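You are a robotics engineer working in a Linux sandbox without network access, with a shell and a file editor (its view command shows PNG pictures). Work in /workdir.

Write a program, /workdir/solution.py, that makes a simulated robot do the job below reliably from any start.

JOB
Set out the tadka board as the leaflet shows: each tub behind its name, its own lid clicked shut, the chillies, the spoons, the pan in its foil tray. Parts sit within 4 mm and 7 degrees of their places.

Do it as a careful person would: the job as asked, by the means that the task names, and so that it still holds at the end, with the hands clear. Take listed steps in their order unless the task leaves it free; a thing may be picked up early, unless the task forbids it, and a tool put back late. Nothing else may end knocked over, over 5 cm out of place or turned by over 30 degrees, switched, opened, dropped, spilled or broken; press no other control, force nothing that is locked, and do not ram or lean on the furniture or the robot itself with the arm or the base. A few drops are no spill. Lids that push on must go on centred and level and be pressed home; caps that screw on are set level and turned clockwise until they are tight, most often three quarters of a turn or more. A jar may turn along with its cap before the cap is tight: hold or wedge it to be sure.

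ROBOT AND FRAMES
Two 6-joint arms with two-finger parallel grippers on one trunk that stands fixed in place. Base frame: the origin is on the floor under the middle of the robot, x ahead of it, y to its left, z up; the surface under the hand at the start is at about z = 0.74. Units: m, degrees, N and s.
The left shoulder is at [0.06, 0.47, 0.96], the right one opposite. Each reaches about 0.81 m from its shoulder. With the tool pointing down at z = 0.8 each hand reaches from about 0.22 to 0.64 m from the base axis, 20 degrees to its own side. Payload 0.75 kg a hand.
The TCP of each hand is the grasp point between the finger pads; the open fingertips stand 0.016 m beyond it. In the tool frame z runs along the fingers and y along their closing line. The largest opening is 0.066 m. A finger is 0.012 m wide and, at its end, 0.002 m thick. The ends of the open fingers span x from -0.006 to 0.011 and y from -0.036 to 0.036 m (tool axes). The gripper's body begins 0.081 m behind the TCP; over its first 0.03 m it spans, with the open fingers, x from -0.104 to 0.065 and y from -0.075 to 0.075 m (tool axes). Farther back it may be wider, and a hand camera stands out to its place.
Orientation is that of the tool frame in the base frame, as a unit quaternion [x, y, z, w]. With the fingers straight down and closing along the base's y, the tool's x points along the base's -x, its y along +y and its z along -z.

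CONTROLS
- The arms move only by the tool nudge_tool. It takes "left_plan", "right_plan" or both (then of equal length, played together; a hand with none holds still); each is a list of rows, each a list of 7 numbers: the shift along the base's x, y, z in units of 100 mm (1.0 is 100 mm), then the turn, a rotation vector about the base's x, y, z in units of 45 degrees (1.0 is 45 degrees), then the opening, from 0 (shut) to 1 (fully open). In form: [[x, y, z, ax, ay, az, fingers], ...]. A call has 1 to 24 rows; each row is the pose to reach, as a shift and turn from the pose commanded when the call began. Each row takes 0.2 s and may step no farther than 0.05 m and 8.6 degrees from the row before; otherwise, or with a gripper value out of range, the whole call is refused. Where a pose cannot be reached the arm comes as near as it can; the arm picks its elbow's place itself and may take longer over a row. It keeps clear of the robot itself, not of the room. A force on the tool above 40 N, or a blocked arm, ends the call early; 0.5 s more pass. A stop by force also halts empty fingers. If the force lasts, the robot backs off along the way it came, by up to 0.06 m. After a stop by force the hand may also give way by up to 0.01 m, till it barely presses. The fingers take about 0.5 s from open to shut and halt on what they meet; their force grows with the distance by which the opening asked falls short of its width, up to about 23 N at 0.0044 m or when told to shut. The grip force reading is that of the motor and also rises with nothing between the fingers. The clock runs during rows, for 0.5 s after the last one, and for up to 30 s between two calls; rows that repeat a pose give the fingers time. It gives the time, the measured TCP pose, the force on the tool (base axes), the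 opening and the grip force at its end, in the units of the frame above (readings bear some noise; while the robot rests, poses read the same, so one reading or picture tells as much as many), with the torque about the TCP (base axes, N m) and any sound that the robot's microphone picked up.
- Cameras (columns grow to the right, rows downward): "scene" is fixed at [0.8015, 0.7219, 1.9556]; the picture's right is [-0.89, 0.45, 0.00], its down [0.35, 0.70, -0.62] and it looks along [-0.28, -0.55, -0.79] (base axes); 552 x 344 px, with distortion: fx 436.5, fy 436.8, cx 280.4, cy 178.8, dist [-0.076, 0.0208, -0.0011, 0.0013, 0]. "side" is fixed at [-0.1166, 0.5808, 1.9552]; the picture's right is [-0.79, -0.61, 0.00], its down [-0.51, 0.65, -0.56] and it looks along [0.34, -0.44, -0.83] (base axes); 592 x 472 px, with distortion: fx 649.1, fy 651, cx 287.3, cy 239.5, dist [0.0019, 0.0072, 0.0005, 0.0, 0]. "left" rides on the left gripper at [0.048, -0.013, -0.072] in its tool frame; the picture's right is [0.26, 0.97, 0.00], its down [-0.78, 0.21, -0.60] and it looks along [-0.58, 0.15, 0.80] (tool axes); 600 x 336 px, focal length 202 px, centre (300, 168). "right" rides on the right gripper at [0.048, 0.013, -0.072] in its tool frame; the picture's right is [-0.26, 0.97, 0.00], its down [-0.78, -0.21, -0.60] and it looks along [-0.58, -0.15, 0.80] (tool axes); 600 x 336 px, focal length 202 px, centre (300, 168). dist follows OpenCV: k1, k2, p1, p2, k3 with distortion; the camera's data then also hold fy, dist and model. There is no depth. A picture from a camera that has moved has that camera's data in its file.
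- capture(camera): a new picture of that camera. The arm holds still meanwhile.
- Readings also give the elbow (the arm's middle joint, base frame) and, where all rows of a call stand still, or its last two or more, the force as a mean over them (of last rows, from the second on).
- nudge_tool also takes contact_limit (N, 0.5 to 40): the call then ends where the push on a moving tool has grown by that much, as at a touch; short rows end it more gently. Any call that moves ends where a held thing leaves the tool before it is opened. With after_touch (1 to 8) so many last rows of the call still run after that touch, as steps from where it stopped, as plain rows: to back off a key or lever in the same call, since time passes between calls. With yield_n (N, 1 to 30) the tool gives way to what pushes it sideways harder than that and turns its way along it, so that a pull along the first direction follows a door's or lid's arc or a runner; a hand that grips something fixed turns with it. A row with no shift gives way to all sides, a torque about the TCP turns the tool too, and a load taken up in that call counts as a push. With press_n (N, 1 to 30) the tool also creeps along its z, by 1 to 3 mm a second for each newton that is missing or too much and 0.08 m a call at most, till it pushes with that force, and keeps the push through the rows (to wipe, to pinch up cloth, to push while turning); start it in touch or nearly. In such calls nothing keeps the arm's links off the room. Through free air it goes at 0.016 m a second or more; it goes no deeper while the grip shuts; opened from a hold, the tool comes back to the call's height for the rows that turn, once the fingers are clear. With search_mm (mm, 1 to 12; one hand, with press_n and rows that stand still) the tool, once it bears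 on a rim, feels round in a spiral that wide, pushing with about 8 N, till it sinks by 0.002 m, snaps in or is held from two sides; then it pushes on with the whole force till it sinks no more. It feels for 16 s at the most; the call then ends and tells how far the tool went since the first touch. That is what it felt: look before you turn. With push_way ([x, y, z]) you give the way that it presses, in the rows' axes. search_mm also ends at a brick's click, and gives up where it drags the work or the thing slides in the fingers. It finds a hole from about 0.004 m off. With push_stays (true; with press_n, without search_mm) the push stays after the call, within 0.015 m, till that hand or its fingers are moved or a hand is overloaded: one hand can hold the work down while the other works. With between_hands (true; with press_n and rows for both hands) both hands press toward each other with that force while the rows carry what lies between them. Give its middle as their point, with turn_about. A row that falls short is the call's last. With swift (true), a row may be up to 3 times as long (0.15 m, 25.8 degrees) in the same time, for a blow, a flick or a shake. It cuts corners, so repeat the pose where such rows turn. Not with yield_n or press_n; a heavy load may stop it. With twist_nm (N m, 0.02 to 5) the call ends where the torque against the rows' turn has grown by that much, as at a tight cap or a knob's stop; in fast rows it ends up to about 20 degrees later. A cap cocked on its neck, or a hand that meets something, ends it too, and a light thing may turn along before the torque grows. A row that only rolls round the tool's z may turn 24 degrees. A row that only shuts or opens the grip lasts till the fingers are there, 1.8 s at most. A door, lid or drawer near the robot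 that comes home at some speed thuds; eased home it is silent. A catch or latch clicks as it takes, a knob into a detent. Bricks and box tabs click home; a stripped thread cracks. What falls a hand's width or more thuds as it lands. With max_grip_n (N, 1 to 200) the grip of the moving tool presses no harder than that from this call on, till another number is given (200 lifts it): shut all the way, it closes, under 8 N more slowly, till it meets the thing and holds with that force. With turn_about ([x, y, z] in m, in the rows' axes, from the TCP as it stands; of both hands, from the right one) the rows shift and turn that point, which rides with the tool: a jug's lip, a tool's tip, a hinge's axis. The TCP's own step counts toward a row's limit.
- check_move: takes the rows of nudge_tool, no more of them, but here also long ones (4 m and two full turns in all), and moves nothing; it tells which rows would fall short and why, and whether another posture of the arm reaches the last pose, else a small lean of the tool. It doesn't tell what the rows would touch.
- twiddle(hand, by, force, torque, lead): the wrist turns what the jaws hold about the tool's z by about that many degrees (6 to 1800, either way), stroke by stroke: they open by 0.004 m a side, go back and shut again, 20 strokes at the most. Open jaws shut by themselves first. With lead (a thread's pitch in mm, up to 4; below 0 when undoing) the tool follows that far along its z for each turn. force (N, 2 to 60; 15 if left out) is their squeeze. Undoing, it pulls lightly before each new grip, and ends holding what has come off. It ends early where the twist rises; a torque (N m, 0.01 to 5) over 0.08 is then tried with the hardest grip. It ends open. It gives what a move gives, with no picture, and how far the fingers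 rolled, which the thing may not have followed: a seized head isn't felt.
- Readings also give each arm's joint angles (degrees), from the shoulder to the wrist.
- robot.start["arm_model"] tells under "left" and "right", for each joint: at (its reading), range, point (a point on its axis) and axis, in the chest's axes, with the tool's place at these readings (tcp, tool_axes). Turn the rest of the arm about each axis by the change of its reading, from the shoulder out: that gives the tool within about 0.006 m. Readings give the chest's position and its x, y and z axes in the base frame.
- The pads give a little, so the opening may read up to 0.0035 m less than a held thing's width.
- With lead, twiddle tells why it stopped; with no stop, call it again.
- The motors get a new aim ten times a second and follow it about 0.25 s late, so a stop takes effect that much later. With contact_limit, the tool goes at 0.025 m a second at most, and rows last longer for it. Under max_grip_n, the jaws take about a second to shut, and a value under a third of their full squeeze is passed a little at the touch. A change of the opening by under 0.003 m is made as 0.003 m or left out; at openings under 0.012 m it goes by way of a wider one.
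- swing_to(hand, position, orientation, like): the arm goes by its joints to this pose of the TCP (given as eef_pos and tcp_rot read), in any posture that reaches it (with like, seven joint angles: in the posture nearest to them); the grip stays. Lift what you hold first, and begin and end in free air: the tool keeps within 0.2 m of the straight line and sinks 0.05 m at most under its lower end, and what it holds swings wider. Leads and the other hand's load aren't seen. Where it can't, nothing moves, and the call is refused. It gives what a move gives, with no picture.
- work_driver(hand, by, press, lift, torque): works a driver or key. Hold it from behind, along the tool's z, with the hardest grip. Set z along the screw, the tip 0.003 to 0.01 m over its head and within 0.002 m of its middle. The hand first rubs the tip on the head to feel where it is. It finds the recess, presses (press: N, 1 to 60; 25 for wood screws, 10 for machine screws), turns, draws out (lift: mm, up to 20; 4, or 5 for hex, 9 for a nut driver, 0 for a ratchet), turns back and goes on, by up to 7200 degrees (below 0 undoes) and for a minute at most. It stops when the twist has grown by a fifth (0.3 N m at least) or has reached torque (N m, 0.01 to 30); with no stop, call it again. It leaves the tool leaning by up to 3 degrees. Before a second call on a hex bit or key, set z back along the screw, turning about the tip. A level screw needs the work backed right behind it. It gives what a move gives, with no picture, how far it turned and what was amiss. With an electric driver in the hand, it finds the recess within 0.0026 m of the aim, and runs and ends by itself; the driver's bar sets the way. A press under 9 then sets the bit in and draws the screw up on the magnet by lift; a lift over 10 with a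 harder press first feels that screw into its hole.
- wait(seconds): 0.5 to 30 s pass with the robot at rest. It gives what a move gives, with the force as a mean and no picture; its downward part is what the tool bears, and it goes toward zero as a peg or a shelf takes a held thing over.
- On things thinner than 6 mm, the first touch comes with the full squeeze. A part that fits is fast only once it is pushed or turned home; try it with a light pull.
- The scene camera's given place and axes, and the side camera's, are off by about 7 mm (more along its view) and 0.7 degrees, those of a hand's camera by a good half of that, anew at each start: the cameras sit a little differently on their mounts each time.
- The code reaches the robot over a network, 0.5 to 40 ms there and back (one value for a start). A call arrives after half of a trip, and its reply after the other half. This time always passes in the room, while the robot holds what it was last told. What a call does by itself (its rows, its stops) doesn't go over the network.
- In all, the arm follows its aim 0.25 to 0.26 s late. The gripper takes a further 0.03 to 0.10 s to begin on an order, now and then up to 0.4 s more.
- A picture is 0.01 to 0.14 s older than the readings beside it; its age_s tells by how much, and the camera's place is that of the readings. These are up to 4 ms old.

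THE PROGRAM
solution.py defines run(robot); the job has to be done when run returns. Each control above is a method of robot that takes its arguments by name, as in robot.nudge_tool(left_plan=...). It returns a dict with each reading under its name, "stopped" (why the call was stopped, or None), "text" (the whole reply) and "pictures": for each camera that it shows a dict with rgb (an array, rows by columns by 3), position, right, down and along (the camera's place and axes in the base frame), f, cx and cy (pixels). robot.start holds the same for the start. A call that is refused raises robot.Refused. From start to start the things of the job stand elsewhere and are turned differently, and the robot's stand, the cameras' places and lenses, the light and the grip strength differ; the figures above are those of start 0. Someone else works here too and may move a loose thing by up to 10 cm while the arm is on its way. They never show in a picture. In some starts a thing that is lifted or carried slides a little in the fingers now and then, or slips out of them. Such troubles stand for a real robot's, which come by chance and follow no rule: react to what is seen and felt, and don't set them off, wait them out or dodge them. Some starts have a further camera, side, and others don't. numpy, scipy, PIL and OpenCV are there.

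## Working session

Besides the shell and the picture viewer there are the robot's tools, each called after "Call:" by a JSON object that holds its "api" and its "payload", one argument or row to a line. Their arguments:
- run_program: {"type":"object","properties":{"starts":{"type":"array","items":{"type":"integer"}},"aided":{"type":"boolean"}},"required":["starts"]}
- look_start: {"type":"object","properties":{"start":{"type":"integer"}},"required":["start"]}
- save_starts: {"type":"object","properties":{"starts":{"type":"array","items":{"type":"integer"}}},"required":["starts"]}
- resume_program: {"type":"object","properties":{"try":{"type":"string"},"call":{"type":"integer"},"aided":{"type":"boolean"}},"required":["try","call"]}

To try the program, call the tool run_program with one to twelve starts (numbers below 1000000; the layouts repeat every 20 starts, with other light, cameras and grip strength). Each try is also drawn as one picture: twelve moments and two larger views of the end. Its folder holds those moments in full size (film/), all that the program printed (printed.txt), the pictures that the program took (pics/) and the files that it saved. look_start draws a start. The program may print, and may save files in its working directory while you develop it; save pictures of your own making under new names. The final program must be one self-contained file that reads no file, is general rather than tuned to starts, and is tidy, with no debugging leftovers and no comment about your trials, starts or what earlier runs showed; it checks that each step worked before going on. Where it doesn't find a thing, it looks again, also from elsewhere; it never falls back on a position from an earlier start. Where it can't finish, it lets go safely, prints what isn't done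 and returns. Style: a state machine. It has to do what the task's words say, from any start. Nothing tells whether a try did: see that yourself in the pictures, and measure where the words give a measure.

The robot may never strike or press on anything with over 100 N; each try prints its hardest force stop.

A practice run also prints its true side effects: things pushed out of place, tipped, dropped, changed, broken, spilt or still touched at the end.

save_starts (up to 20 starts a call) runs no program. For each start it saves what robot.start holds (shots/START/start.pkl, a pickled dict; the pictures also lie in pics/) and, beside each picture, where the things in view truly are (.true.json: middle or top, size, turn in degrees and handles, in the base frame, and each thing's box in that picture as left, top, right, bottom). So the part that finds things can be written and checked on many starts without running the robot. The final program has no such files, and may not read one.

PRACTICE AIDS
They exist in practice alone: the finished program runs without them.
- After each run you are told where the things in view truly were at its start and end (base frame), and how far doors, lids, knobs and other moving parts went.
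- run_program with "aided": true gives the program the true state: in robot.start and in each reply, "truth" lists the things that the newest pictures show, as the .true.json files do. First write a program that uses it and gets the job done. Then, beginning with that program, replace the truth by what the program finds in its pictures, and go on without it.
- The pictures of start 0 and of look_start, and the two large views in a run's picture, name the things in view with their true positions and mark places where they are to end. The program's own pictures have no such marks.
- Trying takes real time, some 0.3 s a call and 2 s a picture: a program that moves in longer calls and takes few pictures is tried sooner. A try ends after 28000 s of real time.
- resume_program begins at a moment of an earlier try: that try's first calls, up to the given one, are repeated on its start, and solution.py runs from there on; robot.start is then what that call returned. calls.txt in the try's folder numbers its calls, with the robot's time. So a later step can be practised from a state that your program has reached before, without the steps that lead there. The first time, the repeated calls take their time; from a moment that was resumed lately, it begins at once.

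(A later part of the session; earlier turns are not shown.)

Call:
{"api": "run_program", "payload": {
  "starts": [200,201,202,206,207,208,209,210,212,214,215,218]
}}

```text
start 200: the program ran to its end; ended at 937 s after 728 calls; force stops 0; side effects: none; picture: runs/082_start200/film.png
truly, at the start (base frame, m): tadka board middle [0.444, -0.033, 0.771], turned -92.0 degrees; ghee tub middle [0.54, -0.243, 0.773], turned -62.0 degrees; hing tub middle [0.477, -0.245, 0.773], turned -90.0 degrees; cumin tub middle [0.56, -0.391, 0.773], turned 8.0 degrees; mustard tub middle [0.477, -0.325, 0.773], turned -90.0 degrees; garlic tub middle [0.477, -0.405, 0.773], turned -90.0 degrees; turmeric tub middle [0.557, -0.325, 0.773], turned -90.0 degrees; large ghee spoon middle [0.573, 0.24, 0.818], turned -85.0 degrees; medium cumin spoon middle [0.561, 0.344, 0.811], turned -85.0 degrees; small hing spoon middle [0.563, 0.292, 0.806], turned -85.0 degrees; foil drip tray middle [0.455, 0.338, 0.762], turned -85.0 degrees; black tadka pan middle [0.333, 0.282, 0.77], turned -77.0 degrees; whole chilli middle [0.401, 0.198, 0.755], turned -94.0 degrees; whole chilli middle [0.453, 0.203, 0.755], turned -85.0 degrees; whole chilli middle [0.505, 0.207, 0.755], turned -76.0 degrees; yellow lid middle [0.317, -0.325, 0.755], turned 90.0 degrees
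truly, at the end (base frame, m): tadka board middle [0.443, -0.031, 0.771], turned -92.0 degrees; ghee tub middle [0.535, -0.072, 0.776], turned -90.0 degrees; hing tub middle [0.532, -0.145, 0.776], turned -89.0 degrees; cumin tub middle [0.455, -0.068, 0.776], turned -92.0 degrees; mustard tub middle [0.452, -0.141, 0.776], turned -94.0 degrees; garlic tub middle [0.374, -0.068, 0.776], turned -94.0 degrees; turmeric tub middle [0.373, -0.139, 0.776], turned -91.0 degrees; large ghee spoon middle [0.569, 0.085, 0.833], turned -92.0 degrees; medium cumin spoon middle [0.565, 0.037, 0.826], turned -92.0 degrees; small hing spoon middle [0.561, -0.004, 0.821], turned -92.0 degrees; foil drip tray middle [0.385, 0.042, 0.766], turned 122.0 degrees; black tadka pan middle [0.338, 0.044, 0.777], turned 179.0 degrees; whole chilli middle [0.496, 0.0, 0.774], turned -2.0 degrees; whole chilli middle [0.497, 0.041, 0.774], turned 0.0 degrees; whole chilli middle [0.498, 0.08, 0.774], turned -2.0 degrees; yellow lid middle [0.535, -0.072, 0.797], turned -42.0 degrees
The tadka board is set out.

start 201: the program ran to its end; ended at 1388 s after 1068 calls; force stops 0; side effects: none; picture: runs/082_start201/film.png
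truly, at the start (base frame, m): tadka board middle [0.483, 0.03, 0.771], turned -87.0 degrees; ghee tub middle [0.607, -0.195, 0.773], turned -90.0 degrees; hing tub middle [0.527, -0.195, 0.773], turned -90.0 degrees; cumin tub middle [0.607, -0.355, 0.773], turned -90.0 degrees; mustard tub middle [0.527, -0.275, 0.773], turned -90.0 degrees; garlic tub middle [0.539, -0.364, 0.773], turned 158.0 degrees; turmeric tub middle [0.596, -0.288, 0.773], turned 118.0 degrees; large ghee spoon middle [0.609, 0.313, 0.818], turned -92.0 degrees; medium cumin spoon middle [0.61, 0.417, 0.811], turned -92.0 degrees; small hing spoon middle [0.606, 0.366, 0.806], turned -92.0 degrees; foil drip tray middle [0.505, 0.426, 0.762], turned -92.0 degrees; black tadka pan middle [0.377, 0.386, 0.77], turned -84.0 degrees; whole chilli middle [0.433, 0.294, 0.755], turned -101.0 degrees; whole chilli middle [0.485, 0.291, 0.755], turned -92.0 degrees; whole chilli middle [0.538, 0.289, 0.755], turned -83.0 degrees; yellow lid middle [0.367, -0.275, 0.755], turned 90.0 degrees
truly, at the end (base frame, m): tadka board middle [0.408, 0.004, 0.771], turned -90.0 degrees; ghee tub middle [0.5, -0.033, 0.776], turned -89.0 degrees; hing tub middle [0.5, -0.105, 0.776], turned -90.0 degrees; cumin tub middle [0.42, -0.033, 0.776], turned -89.0 degrees; mustard tub middle [0.419, -0.106, 0.776], turned -87.0 degrees; garlic tub middle [0.34, -0.035, 0.776], turned -91.0 degrees; turmeric tub middle [0.34, -0.107, 0.776], turned -89.0 degrees; large ghee spoon middle [0.529, 0.123, 0.833], turned -90.0 degrees; medium cumin spoon middle [0.527, 0.078, 0.827], turned -90.0 degrees; small hing spoon middle [0.523, 0.036, 0.821], turned -90.0 degrees; foil drip tray middle [0.347, 0.075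, 0.765], turned -123.0 degrees; black tadka pan middle [0.299, 0.075, 0.777], turned -179.0 degrees; whole chilli middle [0.459, 0.037, 0.774], turned 2.0 degrees; whole chilli middle [0.46, 0.076, 0.774], turned 0.0 degrees; whole chilli middle [0.458, 0.116, 0.774], turned 0.0 degrees; yellow lid middle [0.5, -0.033, 0.797], turned -45.0 degrees
Setback on trying to lower it into its place and let go (black lid): it does not go in
The tadka board is set out.

start 202: the program ran to its end; ended at 1332 s after 894 calls; force stops 0; side effects: none; picture: runs/082_start202/film.png
truly, at the start (base frame, m): tadka board middle [0.525, 0.026, 0.771], turned -90.0 degrees; ghee tub middle [0.617, -0.189, 0.773], turned -91.0 degrees; hing tub middle [0.537, -0.188, 0.773], turned -91.0 degrees; cumin tub middle [0.628, -0.351, 0.773], turned -24.0 degrees; mustard tub middle [0.519, -0.265, 0.773], turned -79.0 degrees; garlic tub middle [0.532, -0.335, 0.773], turned 97.0 degrees; turmeric tub middle [0.615, -0.269, 0.773], turned -91.0 degrees; large ghee spoon middle [0.626, 0.305, 0.818], turned -85.0 degrees; medium cumin spoon middle [0.614, 0.408, 0.811], turned -85.0 degrees; small hing spoon middle [0.616, 0.356, 0.806], turned -85.0 degrees; foil drip tray middle [0.509, 0.403, 0.762], turned -85.0 degrees; black tadka pan middle [0.387, 0.347, 0.77], turned -77.0 degrees; whole chilli middle [0.454, 0.263, 0.755], turned -94.0 degrees; whole chilli middle [0.506, 0.267, 0.755], turned -85.0 degrees; whole chilli middle [0.559, 0.272, 0.755], turned -76.0 degrees; yellow lid middle [0.375, -0.265, 0.755], turned 89.0 degrees
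truly, at the end (base frame, m): tadka board middle [0.411, 0.051, 0.771], turned -84.0 degrees; ghee tub middle [0.507, 0.024, 0.776], turned -83.0 degrees; hing tub middle [0.523, -0.122, 0.761], turned -96.0 degrees; cumin tub middle [0.428, 0.013, 0.776], turned -85.0 degrees; mustard tub middle [0.434, -0.058, 0.776], turned -85.0 degrees; garlic tub middle [0.348, 0.006, 0.776], turned -85.0 degrees; turmeric tub middle [0.354, -0.067, 0.776], turned -83.0 degrees; large ghee spoon middle [0.519, 0.182, 0.833], turned -84.0 degrees; medium cumin spoon middle [0.522, 0.135, 0.826], turned -84.0 degrees; small hing spoon middle [0.524, 0.094, 0.821], turned -84.0 degrees; foil drip tray middle [0.343, 0.115, 0.766], turned 131.0 degrees; black tadka pan middle [0.296, 0.11, 0.777], turned -173.0 degrees; whole chilli middle [0.449, 0.167, 0.774], turned 7.0 degrees; whole chilli middle [0.458, 0.088, 0.774], turned 6.0 degrees; whole chilli middle [0.454, 0.128, 0.774], turned 7.0 degrees; yellow lid middle [0.507, 0.024, 0.797], turned -36.0 degrees
Not done: hing tub, green lid

start 206: the program ran to its end; ended at 1255 s after 897 calls; force stops 0; side effects: none; picture: runs/082_start206/film.png
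truly, at the start (base frame, m): tadka board middle [0.569, -0.021, 0.771], turned 176.0 degrees; ghee tub middle [0.672, -0.231, 0.773], turned -33.0 degrees; hing tub middle [0.577, -0.245, 0.773], turned -90.0 degrees; cumin tub middle [0.657, -0.405, 0.773], turned -90.0 degrees; mustard tub middle [0.577, -0.325, 0.773], turned -90.0 degrees; garlic tub middle [0.577, -0.405, 0.773], turned -90.0 degrees; turmeric tub middle [0.656, -0.338, 0.773], turned -123.0 degrees; large ghee spoon middle [0.674, 0.264, 0.818], turned -90.0 degrees; medium cumin spoon middle [0.672, 0.368, 0.811], turned -90.0 degrees; small hing spoon middle [0.67, 0.316, 0.806], turned -90.0 degrees; foil drip tray middle [0.567, 0.373, 0.762], turned -90.0 degrees; black tadka pan middle [0.44, 0.329, 0.77], turned -82.0 degrees; whole chilli middle [0.499, 0.239, 0.755], turned -99.0 degrees; whole chilli middle [0.552, 0.238, 0.755], turned -90.0 degrees; whole chilli middle [0.604, 0.238, 0.755], turned -81.0 degrees; yellow lid middle [0.417, -0.325, 0.755], turned 90.0 degrees
truly, at the end (base frame, m): tadka board middle [0.415, -0.019, 0.771], turned -91.0 degrees; ghee tub middle [0.507, -0.058, 0.776], turned -90.0 degrees; hing tub middle [0.507, -0.13, 0.776], turned -91.0 degrees; cumin tub middle [0.428, -0.056, 0.776], turned -90.0 degrees; mustard tub middle [0.425, -0.128, 0.776], turned -91.0 degrees; garlic tub middle [0.348, -0.057, 0.776], turned -92.0 degrees; turmeric tub middle [0.347, -0.129, 0.776], turned -90.0 degrees; large ghee spoon middle [0.539, 0.098, 0.833], turned -91.0 degrees; medium cumin spoon middle [0.536, 0.05, 0.826], turned -91.0 degrees; small hing spoon middle [0.532, 0.009, 0.821], turned -92.0 degrees; foil drip tray middle [0.356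, 0.053, 0.766], turned 101.0 degrees; black tadka pan middle [0.308, 0.054, 0.777], turned 179.0 degrees; whole chilli middle [0.469, 0.092, 0.774], turned 0.0 degrees; whole chilli middle [0.47, 0.051, 0.774], turned -1.0 degrees; whole chilli middle [0.466, 0.013, 0.774], turned -1.0 degrees; yellow lid middle [0.507, -0.058, 0.797], turned -136.0 degrees
The tadka board is set out.

start 207: the program ran to its end; ended at 982 s after 775 calls; force stops 0; side effects: none; picture: runs/082_start207/film.png
truly, at the start (base frame, m): tadka board middle [0.439, 0.025, 0.771], turned -89.0 degrees; ghee tub middle [0.557, -0.203, 0.773], turned -93.0 degrees; hing tub middle [0.469, -0.184, 0.773], turned -69.0 degrees; cumin tub middle [0.549, -0.363, 0.773], turned -93.0 degrees; mustard tub middle [0.473, -0.279, 0.773], turned -93.0 degrees; garlic tub middle [0.469, -0.358, 0.773], turned -93.0 degrees; turmeric tub middle [0.553, -0.283, 0.773], turned -93.0 degrees; large ghee spoon middle [0.556, 0.291, 0.818], turned -88.0 degrees; medium cumin spoon middle [0.55, 0.395, 0.811], turned -88.0 degrees; small hing spoon middle [0.549, 0.343, 0.806], turned -88.0 degrees; foil drip tray middle [0.444, 0.396, 0.762], turned -88.0 degrees; black tadka pan middle [0.319, 0.347, 0.77], turned -80.0 degrees; whole chilli middle [0.382, 0.259, 0.755], turned -97.0 degrees; whole chilli middle [0.434, 0.261, 0.755], turned -88.0 degrees; whole chilli middle [0.487, 0.262, 0.755], turned -79.0 degrees; yellow lid middle [0.313, -0.27, 0.755], turned 87.0 degrees
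truly, at the end (base frame, m): tadka board middle [0.438, 0.026, 0.771], turned -89.0 degrees; ghee tub middle [0.531, -0.01, 0.776], turned -87.0 degrees; hing tub middle [0.533, -0.081, 0.776], turned -90.0 degrees; cumin tub middle [0.451, -0.012, 0.776], turned -89.0 degrees; mustard tub middle [0.453, -0.084, 0.776], turned -90.0 degrees; garlic tub middle [0.371, -0.013, 0.776], turned -91.0 degrees; turmeric tub middle [0.373, -0.086, 0.776], turned -87.0 degrees; large ghee spoon middle [0.558, 0.148, 0.833], turned -89.0 degrees; medium cumin spoon middle [0.557, 0.1, 0.826], turned -89.0 degrees; small hing spoon middle [0.554, 0.059, 0.821], turned -89.0 degrees; foil drip tray middle [0.377, 0.097, 0.766], turned 103.0 degrees; black tadka pan middle [0.33, 0.096, 0.777], turned -179.0 degrees; whole chilli middle [0.489, 0.059, 0.774], turned 1.0 degrees; whole chilli middle [0.489, 0.1, 0.774], turned 1.0 degrees; whole chilli middle [0.489, 0.139, 0.774], turned 2.0 degrees; yellow lid middle [0.531, -0.01, 0.797], turned -36.0 degrees
The tadka board is set out.

start 208: the program ran to its end; ended at 1432 s after 1090 calls; force stops 0; side effects: none; picture: runs/082_start208/film.png
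truly, at the start (base frame, m): tadka board middle [0.479, -0.022, 0.771], turned -90.0 degrees; ghee tub middle [0.557, -0.245, 0.773], turned -90.0 degrees; hing tub middle [0.497, -0.23, 0.773], turned -161.0 degrees; cumin tub middle [0.572, -0.411, 0.773], turned 138.0 degrees; mustard tub middle [0.477, -0.325, 0.773], turned -90.0 degrees; garlic tub middle [0.477, -0.405, 0.773], turned -90.0 degrees; turmeric tub middle [0.573, -0.311, 0.773], turned 171.0 degrees; large ghee spoon middle [0.567, 0.215, 0.818], turned -94.0 degrees; medium cumin spoon middle [0.572, 0.319, 0.811], turned -94.0 degrees; small hing spoon middle [0.566, 0.267, 0.806], turned -94.0 degrees; foil drip tray middle [0.467, 0.331, 0.762], turned -94.0 degrees; black tadka pan middle [0.338, 0.296, 0.77], turned -86.0 degrees; whole chilli middle [0.39, 0.202, 0.755], turned -103.0 degrees; whole chilli middle [0.443, 0.197, 0.755], turned -94.0 degrees; whole chilli middle [0.495, 0.193, 0.755], turned -85.0 degrees; yellow lid middle [0.317, -0.325, 0.755], turned 90.0 degrees
truly, at the end (base frame, m): tadka board middle [0.42, -0.014, 0.771], turned -89.0 degrees; ghee tub middle [0.513, -0.052, 0.776], turned -89.0 degrees; hing tub middle [0.514, -0.122, 0.776], turned -88.0 degrees; cumin tub middle [0.434, -0.051, 0.776], turned -89.0 degrees; mustard tub middle [0.432, -0.125, 0.776], turned -91.0 degrees; garlic tub middle [0.354, -0.052, 0.776], turned -90.0 degrees; turmeric tub middle [0.354, -0.126, 0.776], turned -89.0 degrees; large ghee spoon middle [0.542, 0.107, 0.833], turned -89.0 degrees; medium cumin spoon middle [0.539, 0.058, 0.826], turned -89.0 degrees; small hing spoon middle [0.536, 0.018, 0.821], turned -90.0 degrees; foil drip tray middle [0.359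, 0.057, 0.766], turned -78.0 degrees; black tadka pan middle [0.312, 0.056, 0.777], turned -179.0 degrees; whole chilli middle [0.472, 0.098, 0.774], turned 1.0 degrees; whole chilli middle [0.472, 0.017, 0.774], turned 0.0 degrees; whole chilli middle [0.472, 0.059, 0.774], turned 0.0 degrees; yellow lid middle [0.513, -0.052, 0.797], turned -43.0 degrees
The tadka board is set out.

start 209: the program ran to its end; ended at 1071 s after 796 calls; force stops 0; side effects: none; picture: runs/082_start209/film.png
truly, at the start (base frame, m): tadka board middle [0.51, -0.031, 0.771], turned -88.0 degrees; ghee tub middle [0.607, -0.245, 0.773], turned -90.0 degrees; hing tub middle [0.527, -0.245, 0.773], turned -90.0 degrees; cumin tub middle [0.607, -0.405, 0.773], turned -90.0 degrees; mustard tub middle [0.527, -0.325, 0.773], turned -90.0 degrees; garlic tub middle [0.527, -0.405, 0.773], turned -90.0 degrees; turmeric tub middle [0.592, -0.314, 0.773], turned -94.0 degrees; large ghee spoon middle [0.622, 0.218, 0.818], turned -94.0 degrees; medium cumin spoon middle [0.625, 0.322, 0.811], turned -94.0 degrees; small hing spoon middle [0.62, 0.271, 0.806], turned -94.0 degrees; foil drip tray middle [0.52, 0.333, 0.762], turned -94.0 degrees; black tadka pan middle [0.391, 0.296, 0.77], turned -86.0 degrees; whole chilli middle [0.446, 0.202, 0.755], turned -103.0 degrees; whole chilli middle [0.498, 0.199, 0.755], turned -94.0 degrees; whole chilli middle [0.555, 0.19, 0.755], turned 117.0 degrees; yellow lid middle [0.367, -0.325, 0.755], turned 90.0 degrees
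truly, at the end (base frame, m): tadka board middle [0.425, -0.012, 0.771], turned -90.0 degrees; ghee tub middle [0.518, -0.05, 0.776], turned -90.0 degrees; hing tub middle [0.519, -0.121, 0.776], turned -90.0 degrees; cumin tub middle [0.439, -0.051, 0.776], turned -88.0 degrees; mustard tub middle [0.437, -0.121, 0.776], turned -89.0 degrees; garlic tub middle [0.358, -0.049, 0.776], turned -91.0 degrees; turmeric tub middle [0.36, -0.122, 0.776], turned -88.0 degrees; large ghee spoon middle [0.547, 0.108, 0.833], turned -90.0 degrees; medium cumin spoon middle [0.545, 0.06, 0.826], turned -90.0 degrees; small hing spoon middle [0.543, 0.02, 0.821], turned -90.0 degrees; foil drip tray middle [0.364, 0.059, 0.766], turned -78.0 degrees; black tadka pan middle [0.317, 0.058, 0.778], turned -179.0 degrees; whole chilli middle [0.476, 0.02, 0.774], turned 1.0 degrees; whole chilli middle [0.477, 0.061, 0.774], turned 0.0 degrees; whole chilli middle [0.478, 0.101, 0.774], turned 0.0 degrees; yellow lid middle [0.518, -0.05, 0.797], turned -45.0 degrees
The tadka board is set out.

start 210: the program ran to its end; ended at 1338 s after 764 calls; force stops 2, the hardest at 55 N; side effects: none; picture: runs/082_start210/film.png
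truly, at the start (base frame, m): tadka board middle [0.585, -0.076, 0.771], turned -94.0 degrees; ghee tub middle [0.654, -0.299, 0.773], turned -89.0 degrees; hing tub middle [0.574, -0.3, 0.773], turned -89.0 degrees; cumin tub middle [0.655, -0.459, 0.773], turned -89.0 degrees; mustard tub middle [0.556, -0.369, 0.773], turned 102.0 degrees; garlic tub middle [0.575, -0.46, 0.773], turned -89.0 degrees; turmeric tub middle [0.655, -0.379, 0.773], turned -89.0 degrees; large ghee spoon middle [0.679, 0.189, 0.818], turned -87.0 degrees; medium cumin spoon middle [0.67, 0.292, 0.811], turned -87.0 degrees; small hing spoon middle [0.671, 0.24, 0.806], turned -87.0 degrees; foil drip tray middle [0.565, 0.291, 0.762], turned -87.0 degrees; black tadka pan middle [0.441, 0.239, 0.77], turned -79.0 degrees; whole chilli middle [0.506, 0.152, 0.755], turned -96.0 degrees; whole chilli middle [0.558, 0.155, 0.755], turned -87.0 degrees; whole chilli middle [0.61, 0.158, 0.755], turned -78.0 degrees; yellow lid middle [0.415, -0.381, 0.755], turned 91.0 degrees
truly, at the end (base frame, m): tadka board middle [0.663, -0.091, 0.771], turned -79.0 degrees; ghee tub middle [0.663, -0.29, 0.773], turned -105.0 degrees; hing tub middle [0.578, -0.313, 0.773], turned -84.0 degrees; cumin tub middle [0.662, -0.478, 0.773], turned -91.0 degrees; mustard tub middle [0.694, -0.199, 0.776], turned -78.0 degrees; garlic tub middle [0.604, -0.142, 0.776], turned -81.0 degrees; turmeric tub middle [0.617, -0.211, 0.776], turned -79.0 degrees; large ghee spoon middle [0.679, 0.189, 0.818], turned -87.0 degrees; medium cumin spoon middle [0.67, 0.292, 0.811], turned -87.0 degrees; small hing spoon middle [0.671, 0.24, 0.806], turned -87.0 degrees; foil drip tray middle [0.565, 0.291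, 0.762], turned -87.0 degrees; black tadka pan middle [0.441, 0.239, 0.77], turned -79.0 degrees; whole chilli middle [0.506, 0.152, 0.755], turned -96.0 degrees; whole chilli middle [0.558, 0.155, 0.755], turned -87.0 degrees; whole chilli middle [0.61, 0.158, 0.755], turned -78.0 degrees; yellow lid middle [0.425, -0.392, 0.755], turned 88.0 degrees
ill do
Setback on trying to choose the hand, the grasp and the way (left chilli): no grasp will do
Setback on trying to choose the hand, the grasp and the way (middle chilli): no grasp will do
Setback on trying to choose the hand, the grasp and the way (right chilli): no grasp will do
Setback on trying to choose the hand, the grasp and the way (left chilli): no grasp will do
Setback on trying to choose the hand, the grasp and the way (middle chilli): no grasp will do
Setback on trying to choose the hand, the grasp and the way (right chilli): no grasp will do
Setback on trying to choose the hand, the grasp and the way (left chilli): no grasp will do
Setback on trying to choose the hand, the grasp and the way (middle chilli): no grasp will do
Setback on trying to choose the hand, the grasp and the way (right chilli): no grasp will do
Setback on trying to choose the hand, the grasp and the way (left chilli): no grasp will do
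Setback on trying to choose the hand, the grasp and the way (middle chilli): no grasp will do
Setback on trying to choose the hand, the grasp and the way (right chilli): no grasp will do
Setback on trying to choose the hand, the grasp and the way (left chilli): no grasp will do
Setback on trying to choose the hand, the grasp and the way (middle chilli): no grasp will do
Setback on trying to choose the hand, the grasp and the way (right chilli): no grasp will do
Setback on trying to choose the hand, the grasp and the way (left chilli): no grasp will do
Setback on trying to choose the hand, the grasp and the way (middle chilli): no grasp will do
Setback on trying to choose the hand, the grasp and the way (right chilli): no grasp will do
Setback on trying to choose the hand, the grasp and the way (left chilli): no grasp will do
Setback on trying to choose the hand, the grasp and the way (middle chilli): no grasp will do
Setback on trying to choose the hand, the grasp and the way (right chilli): no grasp will do
Setback on trying to choose the hand, the grasp and the way (medium spoon): no grasp will do
Setback on trying to choose the hand, the grasp and the way (small spoon): no grasp will do
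Setback on trying to choose the hand, the grasp and the way (large spoon): no grasp will do
Setback on trying to choose the hand, the grasp and the way (medium spoon): no grasp will do
Not done: ghee tub, hing tub, cumin tub, yellow lid, green lid, red lid, left chilli, middle chilli, right chilli, medium spoon, small spoon, large spoon, foil tray, pan

start 212: the program ran to its end; ended at 944 s after 691 calls; force stops 0; side effects: none; picture: runs/082_start212/film.png
truly, at the start (base frame, m): tadka board middle [0.529, 0.029, 0.771], turned -94.0 degrees; ghee tub middle [0.668, -0.198, 0.773], turned -90.0 degrees; hing tub middle [0.588, -0.198, 0.773], turned -90.0 degrees; cumin tub middle [0.654, -0.344, 0.773], turned -86.0 degrees; mustard tub middle [0.597, -0.271, 0.773], turned -52.0 degrees; garlic tub middle [0.574, -0.363, 0.773], turned 16.0 degrees; turmeric tub middle [0.667, -0.278, 0.773], turned -90.0 degrees; large ghee spoon middle [0.654, 0.281, 0.818], turned -90.0 degrees; medium cumin spoon middle [0.651, 0.385, 0.811], turned -90.0 degrees; small hing spoon middle [0.649, 0.333, 0.806], turned -90.0 degrees; foil drip tray middle [0.545, 0.388, 0.762], turned -90.0 degrees; black tadka pan middle [0.419, 0.343, 0.77], turned -82.0 degrees; whole chilli middle [0.479, 0.253, 0.755], turned -99.0 degrees; whole chilli middle [0.532, 0.253, 0.755], turned -90.0 degrees; whole chilli middle [0.584, 0.253, 0.755], turned -81.0 degrees; yellow lid middle [0.427, -0.277, 0.755], turned 90.0 degrees
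truly, at the end (base frame, m): tadka board middle [0.456, 0.002, 0.771], turned -91.0 degrees; ghee tub middle [0.549, -0.036, 0.776], turned -91.0 degrees; hing tub middle [0.548, -0.108, 0.776], turned -90.0 degrees; cumin tub middle [0.469, -0.035, 0.776], turned -89.0 degrees; mustard tub middle [0.467, -0.109, 0.776], turned -90.0 degrees; garlic tub middle [0.389, -0.036, 0.776], turned -92.0 degrees; turmeric tub middle [0.389, -0.106, 0.776], turned -89.0 degrees; large ghee spoon middle [0.58, 0.119, 0.833], turned -91.0 degrees; medium cumin spoon middle [0.577, 0.072, 0.826], turned -91.0 degrees; small hing spoon middle [0.574, 0.031, 0.821], turned -91.0 degrees; foil drip tray middle [0.397, 0.074, 0.766], turned 124.0 degrees; black tadka pan middle [0.35, 0.074, 0.777], turned 180.0 degrees; whole chilli middle [0.509, 0.033, 0.774], turned -1.0 degrees; whole chilli middle [0.51, 0.115, 0.774], turned -1.0 degrees; whole chilli middle [0.509, 0.074, 0.774], turned 1.0 degrees; yellow lid middle [0.549, -0.036, 0.797], turned -46.0 degrees
The tadka board is set out.

start 214: the program ran to its end; ended at 1222 s after 854 calls; force stops 0; side effects: none; picture: runs/082_start214/film.png
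truly, at the start (base frame, m): tadka board middle [0.441, 0.026, 0.771], turned -2.0 degrees; ghee tub middle [0.588, -0.182, 0.773], turned -163.0 degrees; hing tub middle [0.492, -0.18, 0.773], turned -87.0 degrees; cumin tub middle [0.579, -0.336, 0.773], turned -87.0 degrees; mustard tub middle [0.495, -0.26, 0.773], turned -87.0 degrees; garlic tub middle [0.499, -0.339, 0.773], turned -87.0 degrees; turmeric tub middle [0.575, -0.256, 0.773], turned -87.0 degrees; large ghee spoon middle [0.569, 0.281, 0.818], turned -84.0 degrees; medium cumin spoon middle [0.556, 0.385, 0.811], turned -84.0 degrees; small hing spoon middle [0.559, 0.333, 0.806], turned -84.0 degrees; foil drip tray middle [0.451, 0.378, 0.762], turned -84.0 degrees; black tadka pan middle [0.33, 0.321, 0.77], turned -76.0 degrees; whole chilli middle [0.398, 0.237, 0.755], turned -93.0 degrees; whole chilli middle [0.45, 0.242, 0.755], turned -84.0 degrees; whole chilli middle [0.502, 0.247, 0.755], turned -75.0 degrees; yellow lid middle [0.328, -0.286, 0.755], turned 96.0 degrees
truly, at the end (base frame, m): tadka board middle [0.355, 0.006, 0.771], turned -1.0 degrees; ghee tub middle [0.395, 0.096, 0.776], turned -4.0 degrees; hing tub middle [0.467, 0.097, 0.776], turned -2.0 degrees; cumin tub middle [0.394, 0.018, 0.776], turned -4.0 degrees; mustard tub middle [0.465, 0.017, 0.776], turned -3.0 degrees; garlic tub middle [0.392, -0.061, 0.776], turned -2.0 degrees; turmeric tub middle [0.464, -0.065, 0.776], turned 1.0 degrees; large ghee spoon middle [0.239, 0.131, 0.833], turned -1.0 degrees; medium cumin spoon middle [0.285, 0.127, 0.826], turned -1.0 degrees; small hing spoon middle [0.326, 0.125, 0.821], turned -1.0 degrees; foil drip tray middle [0.282, -0.053, 0.766], turned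 101.0 degrees; black tadka pan middle [0.282, -0.101, 0.777], turned -91.0 degrees; whole chilli middle [0.322, 0.057, 0.774], turned 89.0 degrees; whole chilli middle [0.243, 0.062, 0.774], turned 89.0 degrees; whole chilli middle [0.283, 0.061, 0.774], turned 91.0 degrees; yellow lid middle [0.395, 0.096, 0.797], turned 50.0 degrees
Setback on trying to go over the part and look at it from close by (small spoon): there is no clear way
The tadka board is set out.

start 215: the program ran to its end; ended at 1219 s after 871 calls; force stops 0; side effects: none; picture: runs/082_start215/film.png
truly, at the start (base frame, m): tadka board middle [0.509, 0.029, 0.771], turned -86.0 degrees; ghee tub middle [0.568, -0.183, 0.773], turned 162.0 degrees; hing tub middle [0.482, -0.184, 0.773], turned 76.0 degrees; cumin tub middle [0.557, -0.355, 0.773], turned -90.0 degrees; mustard tub middle [0.483, -0.262, 0.773], turned 36.0 degrees; garlic tub middle [0.477, -0.355, 0.773], turned -90.0 degrees; turmeric tub middle [0.557, -0.275, 0.773], turned -90.0 degrees; large ghee spoon middle [0.694, 0.278, 0.743], turned -78.0 degrees; medium cumin spoon middle [0.571, 0.388, 0.811], turned -92.0 degrees; small hing spoon middle [0.567, 0.336, 0.806], turned -92.0 degrees; foil drip tray middle [0.466, 0.396, 0.762], turned -92.0 degrees; black tadka pan middle [0.338, 0.355, 0.77], turned -84.0 degrees; whole chilli middle [0.395, 0.263, 0.755], turned -101.0 degrees; whole chilli middle [0.447, 0.261, 0.755], turned -92.0 degrees; whole chilli middle [0.5, 0.259, 0.755], turned -83.0 degrees; yellow lid middle [0.317, -0.275, 0.755], turned 90.0 degrees
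truly, at the end (base frame, m): tadka board middle [0.426, 0.006, 0.771], turned -90.0 degrees; ghee tub middle [0.519, -0.032, 0.776], turned -87.0 degrees; hing tub middle [0.519, -0.104, 0.776], turned -88.0 degrees; cumin tub middle [0.439, -0.032, 0.776], turned -89.0 degrees; mustard tub middle [0.439, -0.103, 0.776], turned -90.0 degrees; garlic tub middle [0.359, -0.033, 0.776], turned -90.0 degrees; turmeric tub middle [0.36, -0.104, 0.776], turned -88.0 degrees; large ghee spoon middle [0.547, 0.125, 0.833], turned -90.0 degrees; medium cumin spoon middle [0.545, 0.078, 0.826], turned -90.0 degrees; small hing spoon middle [0.543, 0.038, 0.821], turned -90.0 degrees; foil drip tray middle [0.365, 0.077, 0.766], turned -100.0 degrees; black tadka pan middle [0.318, 0.076, 0.777], turned -179.0 degrees; whole chilli middle [0.476, 0.039, 0.774], turned 0.0 degrees; whole chilli middle [0.479, 0.119, 0.774], turned 1.0 degrees; whole chilli middle [0.477, 0.079, 0.774], turned 1.0 degrees; yellow lid middle [0.519, -0.032, 0.797], turned -39.0 degrees
Setback on trying to take the part (hing tub): the fingers did not get round it
The tadka board is set out.

start 218: the program ran to its end; ended at 1026 s after 736 calls; force stops 0; side effects: none; picture: runs/082_start218/film.png
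truly, at the start (base frame, m): tadka board middle [0.511, -0.027, 0.771], turned -92.0 degrees; ghee tub middle [0.557, -0.245, 0.773], turned -90.0 degrees; hing tub middle [0.477, -0.245, 0.773], turned -90.0 degrees; cumin tub middle [0.557, -0.405, 0.773], turned -90.0 degrees; mustard tub middle [0.477, -0.325, 0.773], turned -90.0 degrees; garlic tub middle [0.494, -0.408, 0.773], turned -97.0 degrees; turmeric tub middle [0.557, -0.325, 0.773], turned -90.0 degrees; large ghee spoon middle [0.566, 0.266, 0.818], turned -89.0 degrees; medium cumin spoon middle [0.562, 0.37, 0.811], turned -89.0 degrees; small hing spoon middle [0.561, 0.318, 0.806], turned -89.0 degrees; foil drip tray middle [0.456, 0.372, 0.762], turned -89.0 degrees; black tadka pan middle [0.331, 0.325, 0.77], turned -81.0 degrees; whole chilli middle [0.392, 0.236, 0.755], turned -98.0 degrees; whole chilli middle [0.445, 0.237, 0.755], turned -89.0 degrees; whole chilli middle [0.497, 0.238, 0.755], turned -80.0 degrees; yellow lid middle [0.3, -0.312, 0.755], turned 110.0 degrees
truly, at the end (base frame, m): tadka board middle [0.403, 0.002, 0.771], turned -93.0 degrees; ghee tub middle [0.493, -0.042, 0.776], turned -94.0 degrees; hing tub middle [0.489, -0.114, 0.776], turned -93.0 degrees; cumin tub middle [0.414, -0.036, 0.776], turned -93.0 degrees; mustard tub middle [0.408, -0.108, 0.776], turned -94.0 degrees; garlic tub middle [0.333, -0.032, 0.776], turned -95.0 degrees; turmeric tub middle [0.33, -0.104, 0.776], turned -93.0 degrees; large ghee spoon middle [0.532, 0.114, 0.833], turned -93.0 degrees; medium cumin spoon middle [0.526, 0.068, 0.827], turned -93.0 degrees; small hing spoon middle [0.522, 0.026, 0.821], turned -93.0 degrees; foil drip tray middle [0.347,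 0.077, 0.766], turned -171.0 degrees; black tadka pan middle [0.3, 0.078, 0.778], turned 177.0 degrees; whole chilli middle [0.459, 0.071, 0.774], turned -4.0 degrees; whole chilli middle [0.456, 0.033, 0.774], turned -4.0 degrees; whole chilli middle [0.463, 0.112, 0.774], turned -2.0 degrees; yellow lid middle [0.493, -0.042, 0.797], turned -29.0 degrees
Setback on trying to bring it over its place (pan): stopped in row 4 (left hand): the held thing left the tool; the commanded pose is now the measured one
The tadka board is set out.
```

```bash
cd /workdir; cd runs/082_start210; ls; head -8 printed.txt | cut -c1-250; sed -n 1,5p calls.txt | cut -c1-200; sed -n 42,80p calls.txt | cut -c1-200
```

```text
calls.txt
film
film.png
pics
printed.txt
solution.py
Setback on trying to slide the board to where both hands reach it well (board): the fingers missed its wall
Setback on trying to slide the board to where both hands reach it well (board): the fingers did not get round its wall
Setback on trying to slide the board to where both hands reach it well (board): the fingers missed its wall
Setback on trying to slide the board to where both hands reach it well (board): the fingers missed its wall
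Setback on trying to lower it into its place and let go (ghee tub): out of reach
Setback on trying to bring it over its place (ghee tub): there is no clear way
Setback on trying to come to a safe stand after a setback (ghee tub): out of reach
Setback on trying to come to a safe stand after a setback (ghee tub): out of reach
1 1.9 s nudge_tool
2 3.9 s nudge_tool
3 3.9 s capture
4 6.8 s nudge_tool
5 6.8 s capture
42 75.7 s nudge_tool
43 76.8 s nudge_tool
44 76.8 s capture
45 82.2 s nudge_tool
46 85.5 s nudge_tool
47 85.5 s capture
48 120.8 s nudge_tool
49 122.3 s nudge_tool
50 127.6 s nudge_tool
51 127.6 s capture
52 130.7 s nudge_tool
53 130.7 s capture
54 131.8 s nudge_tool
55 133.1 s nudge_tool
56 134.0 s nudge_tool
57 135.5 s nudge_tool
58 136.6 s nudge_tool
59 137.7 s nudge_tool
60 142.2 s nudge_tool
61 143.0 s nudge_tool
62 143.7 s nudge_tool
63 144.8 s nudge_tool
64 146.1 s nudge_tool
65 147.0 s nudge_tool
66 148.3 s nudge_tool
67 149.6 s nudge_tool
68 149.7 s capture
69 150.7 s nudge_tool
70 152.0 s nudge_tool
71 152.9 s nudge_tool
72 152.9 s capture
73 155.8 s nudge_tool
74 160.9 s nudge_tool
75 164.3 s nudge_tool
76 164.3 s capture
77 168.8 s nudge_tool
78 174.1 s nudge_tool
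79 177.0 s nudge_tool
80 177.0 s capture
```

View /workdir/runs/082_start210/film.png

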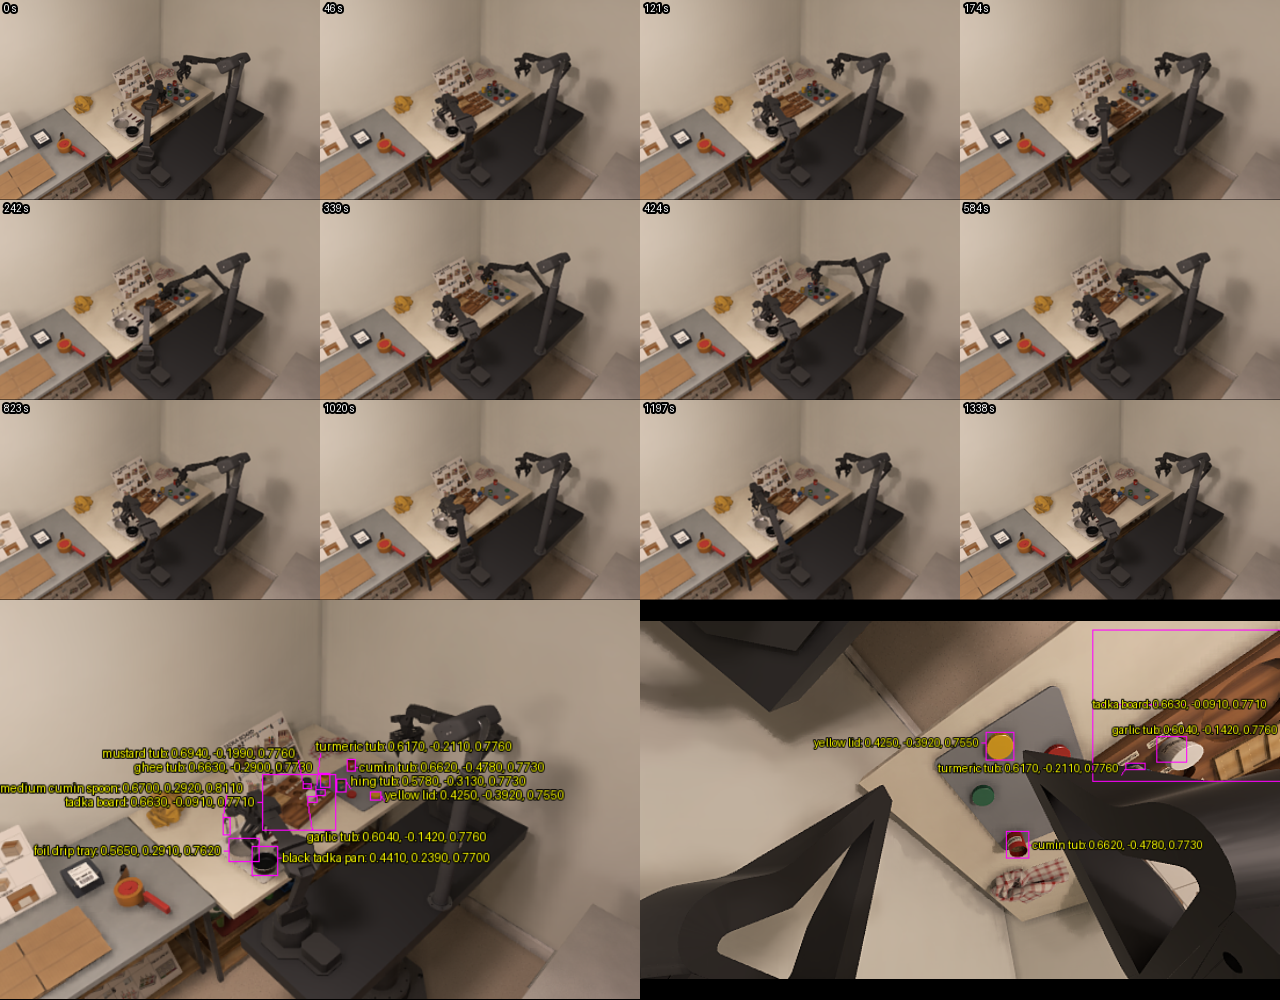

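```bash
cd /workdir; cat src/55_drag.py
```

```text
class BoardPlanner:
    """Finds where the board is best worked on, and how both hands slide it there."""
    SQUARE = rot_z(-math.pi / 2)
    RIM = np.vstack([Outline().rectangle(-0.145, 0.145, -0.13, 0.13, -0.022, 0.012).points, *Board.clouds])

    def __init__(self, scene, arms):
        self.scene, self.arms = scene, arms
        self.supports = [TABLE_SOLID, *scene.mat_solids()]
        self.obstacles = scene.loose_solids() + scene.keep_out
        self.mats = [Solid(raised(mat.place, -0.1), (*mat.size[:2], 0.2)) for mat in self.supports[1:]]
        feet = [apply(thing.place, thing.clouds[0]) for thing in (scene.board, *scene.mats, *scene.parts)
                if thing.place is not None]
        self.nearest = np.vstack(feet)[:, 0].min() + 0.1

    def handiness(self, board):
        """The mean share of its grasps by which a part reaches its goal; less if the board may overhang."""
        shares, pan = [], self.scene.pan
        if TRUNK.distance(np.vstack([apply(board @ pan.goal, pan.points), apply(board, self.RIM)])).min() < 18 * MM:
            return 0.0
        for part in self.scene.parts:
            if part.place is not None and not part.any_yaw:
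                arm = min(self.arms, key=lambda arm: norm(part.centre - shoulder(arm.hand)))
                shares.append(freedom(arm, board @ part.goal @ part.tools) @ part.liking / part.liking.sum())
        overhang = max(0.0, self.nearest - board[0, 3])
        return math.exp(np.mean(np.log(np.array(shares or [1.0]) + 0.002)) - overhang / 0.1)

    def room(self, places):
        return room_at(np.array(places), self.RIM, 0.0, self.obstacles + self.mats)

    def way_to(self, target):
        """The board's poses on a clear way to the target, turning where there is most room, or None."""
        start = self.scene.board.place
        pivots = target[:3, 3] + [(x, y, 0) for x in (0.0, 0.03) for y in np.arange(-15, 16) * 4 * MM]
        turning = np.min([self.room([pose(pivot, blend(start, target, share)[:3, :3]) for pivot in pivots])
                          for share in np.linspace(0, 1, 13)], 0)
        pivot = pivots[turning.argmax()]
        for corners in ([start, target], [start, pose(pivot, start[:3, :3]), pose(pivot, target[:3, :3]), target]):
            way = [start]
            for first, second in zip(corners, corners[1:]):
                twist = twist_between(first, second)
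                count = math.ceil(max(norm(twist[3:]) / (7 * MM), norm(twist[:3]) / (2.5 * DEG)))
                way += [blend(first, second, (k + 1) / count) for k in range(count)]
            room = self.room(way)
            if room.min() > min(room[0], 0.0) - 8 * MM:
                return way
        return None

    def way(self):
        """The way to a clearly handier place, or None if there is none."""
        start = self.scene.board.place
        places = [pose((x, y, BOARD_TOP), rotation) for rotation in (self.SQUARE, start[:3, :3])
                  for x in self.nearest + np.arange(-2, 8) * 0.018 for y in np.arange(-12, 9) * 0.01]
        places = [place for place, room in zip(places, self.room(places)) if room > 3 * MM]
        scores = [self.handiness(place) for place in places]
        least = 1.25 * self.handiness(start)
        for k in np.argsort(scores)[::-1]:
            way = self.way_to(places[k]) if scores[k] > least else None
            if way:
                return way
        return None

    def grips(self, way):
        """A grasp for each hand, and the part of the way that they can go; None if there are none."""
        board, chosen = self.scene.board, []
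        marks = sorted({*range(0, len(way), 4), len(way) - 1})
        for arm in self.arms:
            scores = [np.ones(len(board.tools))]
            for mark in marks:
                rail = board.body[2].placed(way[mark])
                scores.append(np.minimum(scores[-1], ease(arm, way[mark] @ board.tools, board.gape, self.supports,
                                                          self.obstacles + [rail], scores[-1] > 0)))
            chosen.append(np.array(scores[1:]) * board.liking)
        points = gripper_points(board.gape)[0][::3]
        for reached in range(len(marks) - 1, 0, -1):
            scores = np.minimum.outer(chosen[0][reached], chosen[1][reached])
            for flat in np.argsort(-scores, axis=None)[:np.count_nonzero(scores)]:
                left, right = (board.tools[k] for k in np.unravel_index(flat, scores.shape))
                gaps = apply(left, points)[:, None] - apply(right, points)
                if norm(left[:3, 3] - right[:3, 3]) > 0.18 and np.linalg.norm(gaps, axis=-1).min() > 0.06:
                    return (left, right), way[:marks[reached] + 1]
        return None
```

```bash
cd /workdir/runs/082_start210; ls pics | grep png | sort -n | sed -n 22,40p | tr '\n' ' '; grep -n capture calls.txt | sed -n 20,36p | cut -d' ' -f1 | cut -d: -f1| tr '\n' ' '; cd /workdir/dev; python3 - <<'EOF'
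from util import *
fs=sorted([f for f in glob.glob('/workdir/runs/082_start210/pics/*.png') if '/000_' not in f],key=lambda f:int(os.path.basename(f).split('_')[0]))
ims=[]
for f in fs[20:32]:
    im=cv2.resize(cv2.imread(f)[...,::-1],None,fx=.75,fy=.75,interpolation=cv2.INTER_AREA).copy(); text(im,os.path.basename(f)); ims.append(im)
sheet('p',ims,3)
EOF
```

```text
050_right.png 054_right.png 058_right.png 064_left.png 066_right.png 083_left.png 088_right.png 093_right.png 098_left.png 100_right.png 117_left.png 120_right.png 140_left.png 142_right.png 159_left.png 161_right.png 179_right.png 187_right.png 193_right.png 47 51 53 68 72 76 80 82 97 99 117 119 134 136 152 160 165 
```

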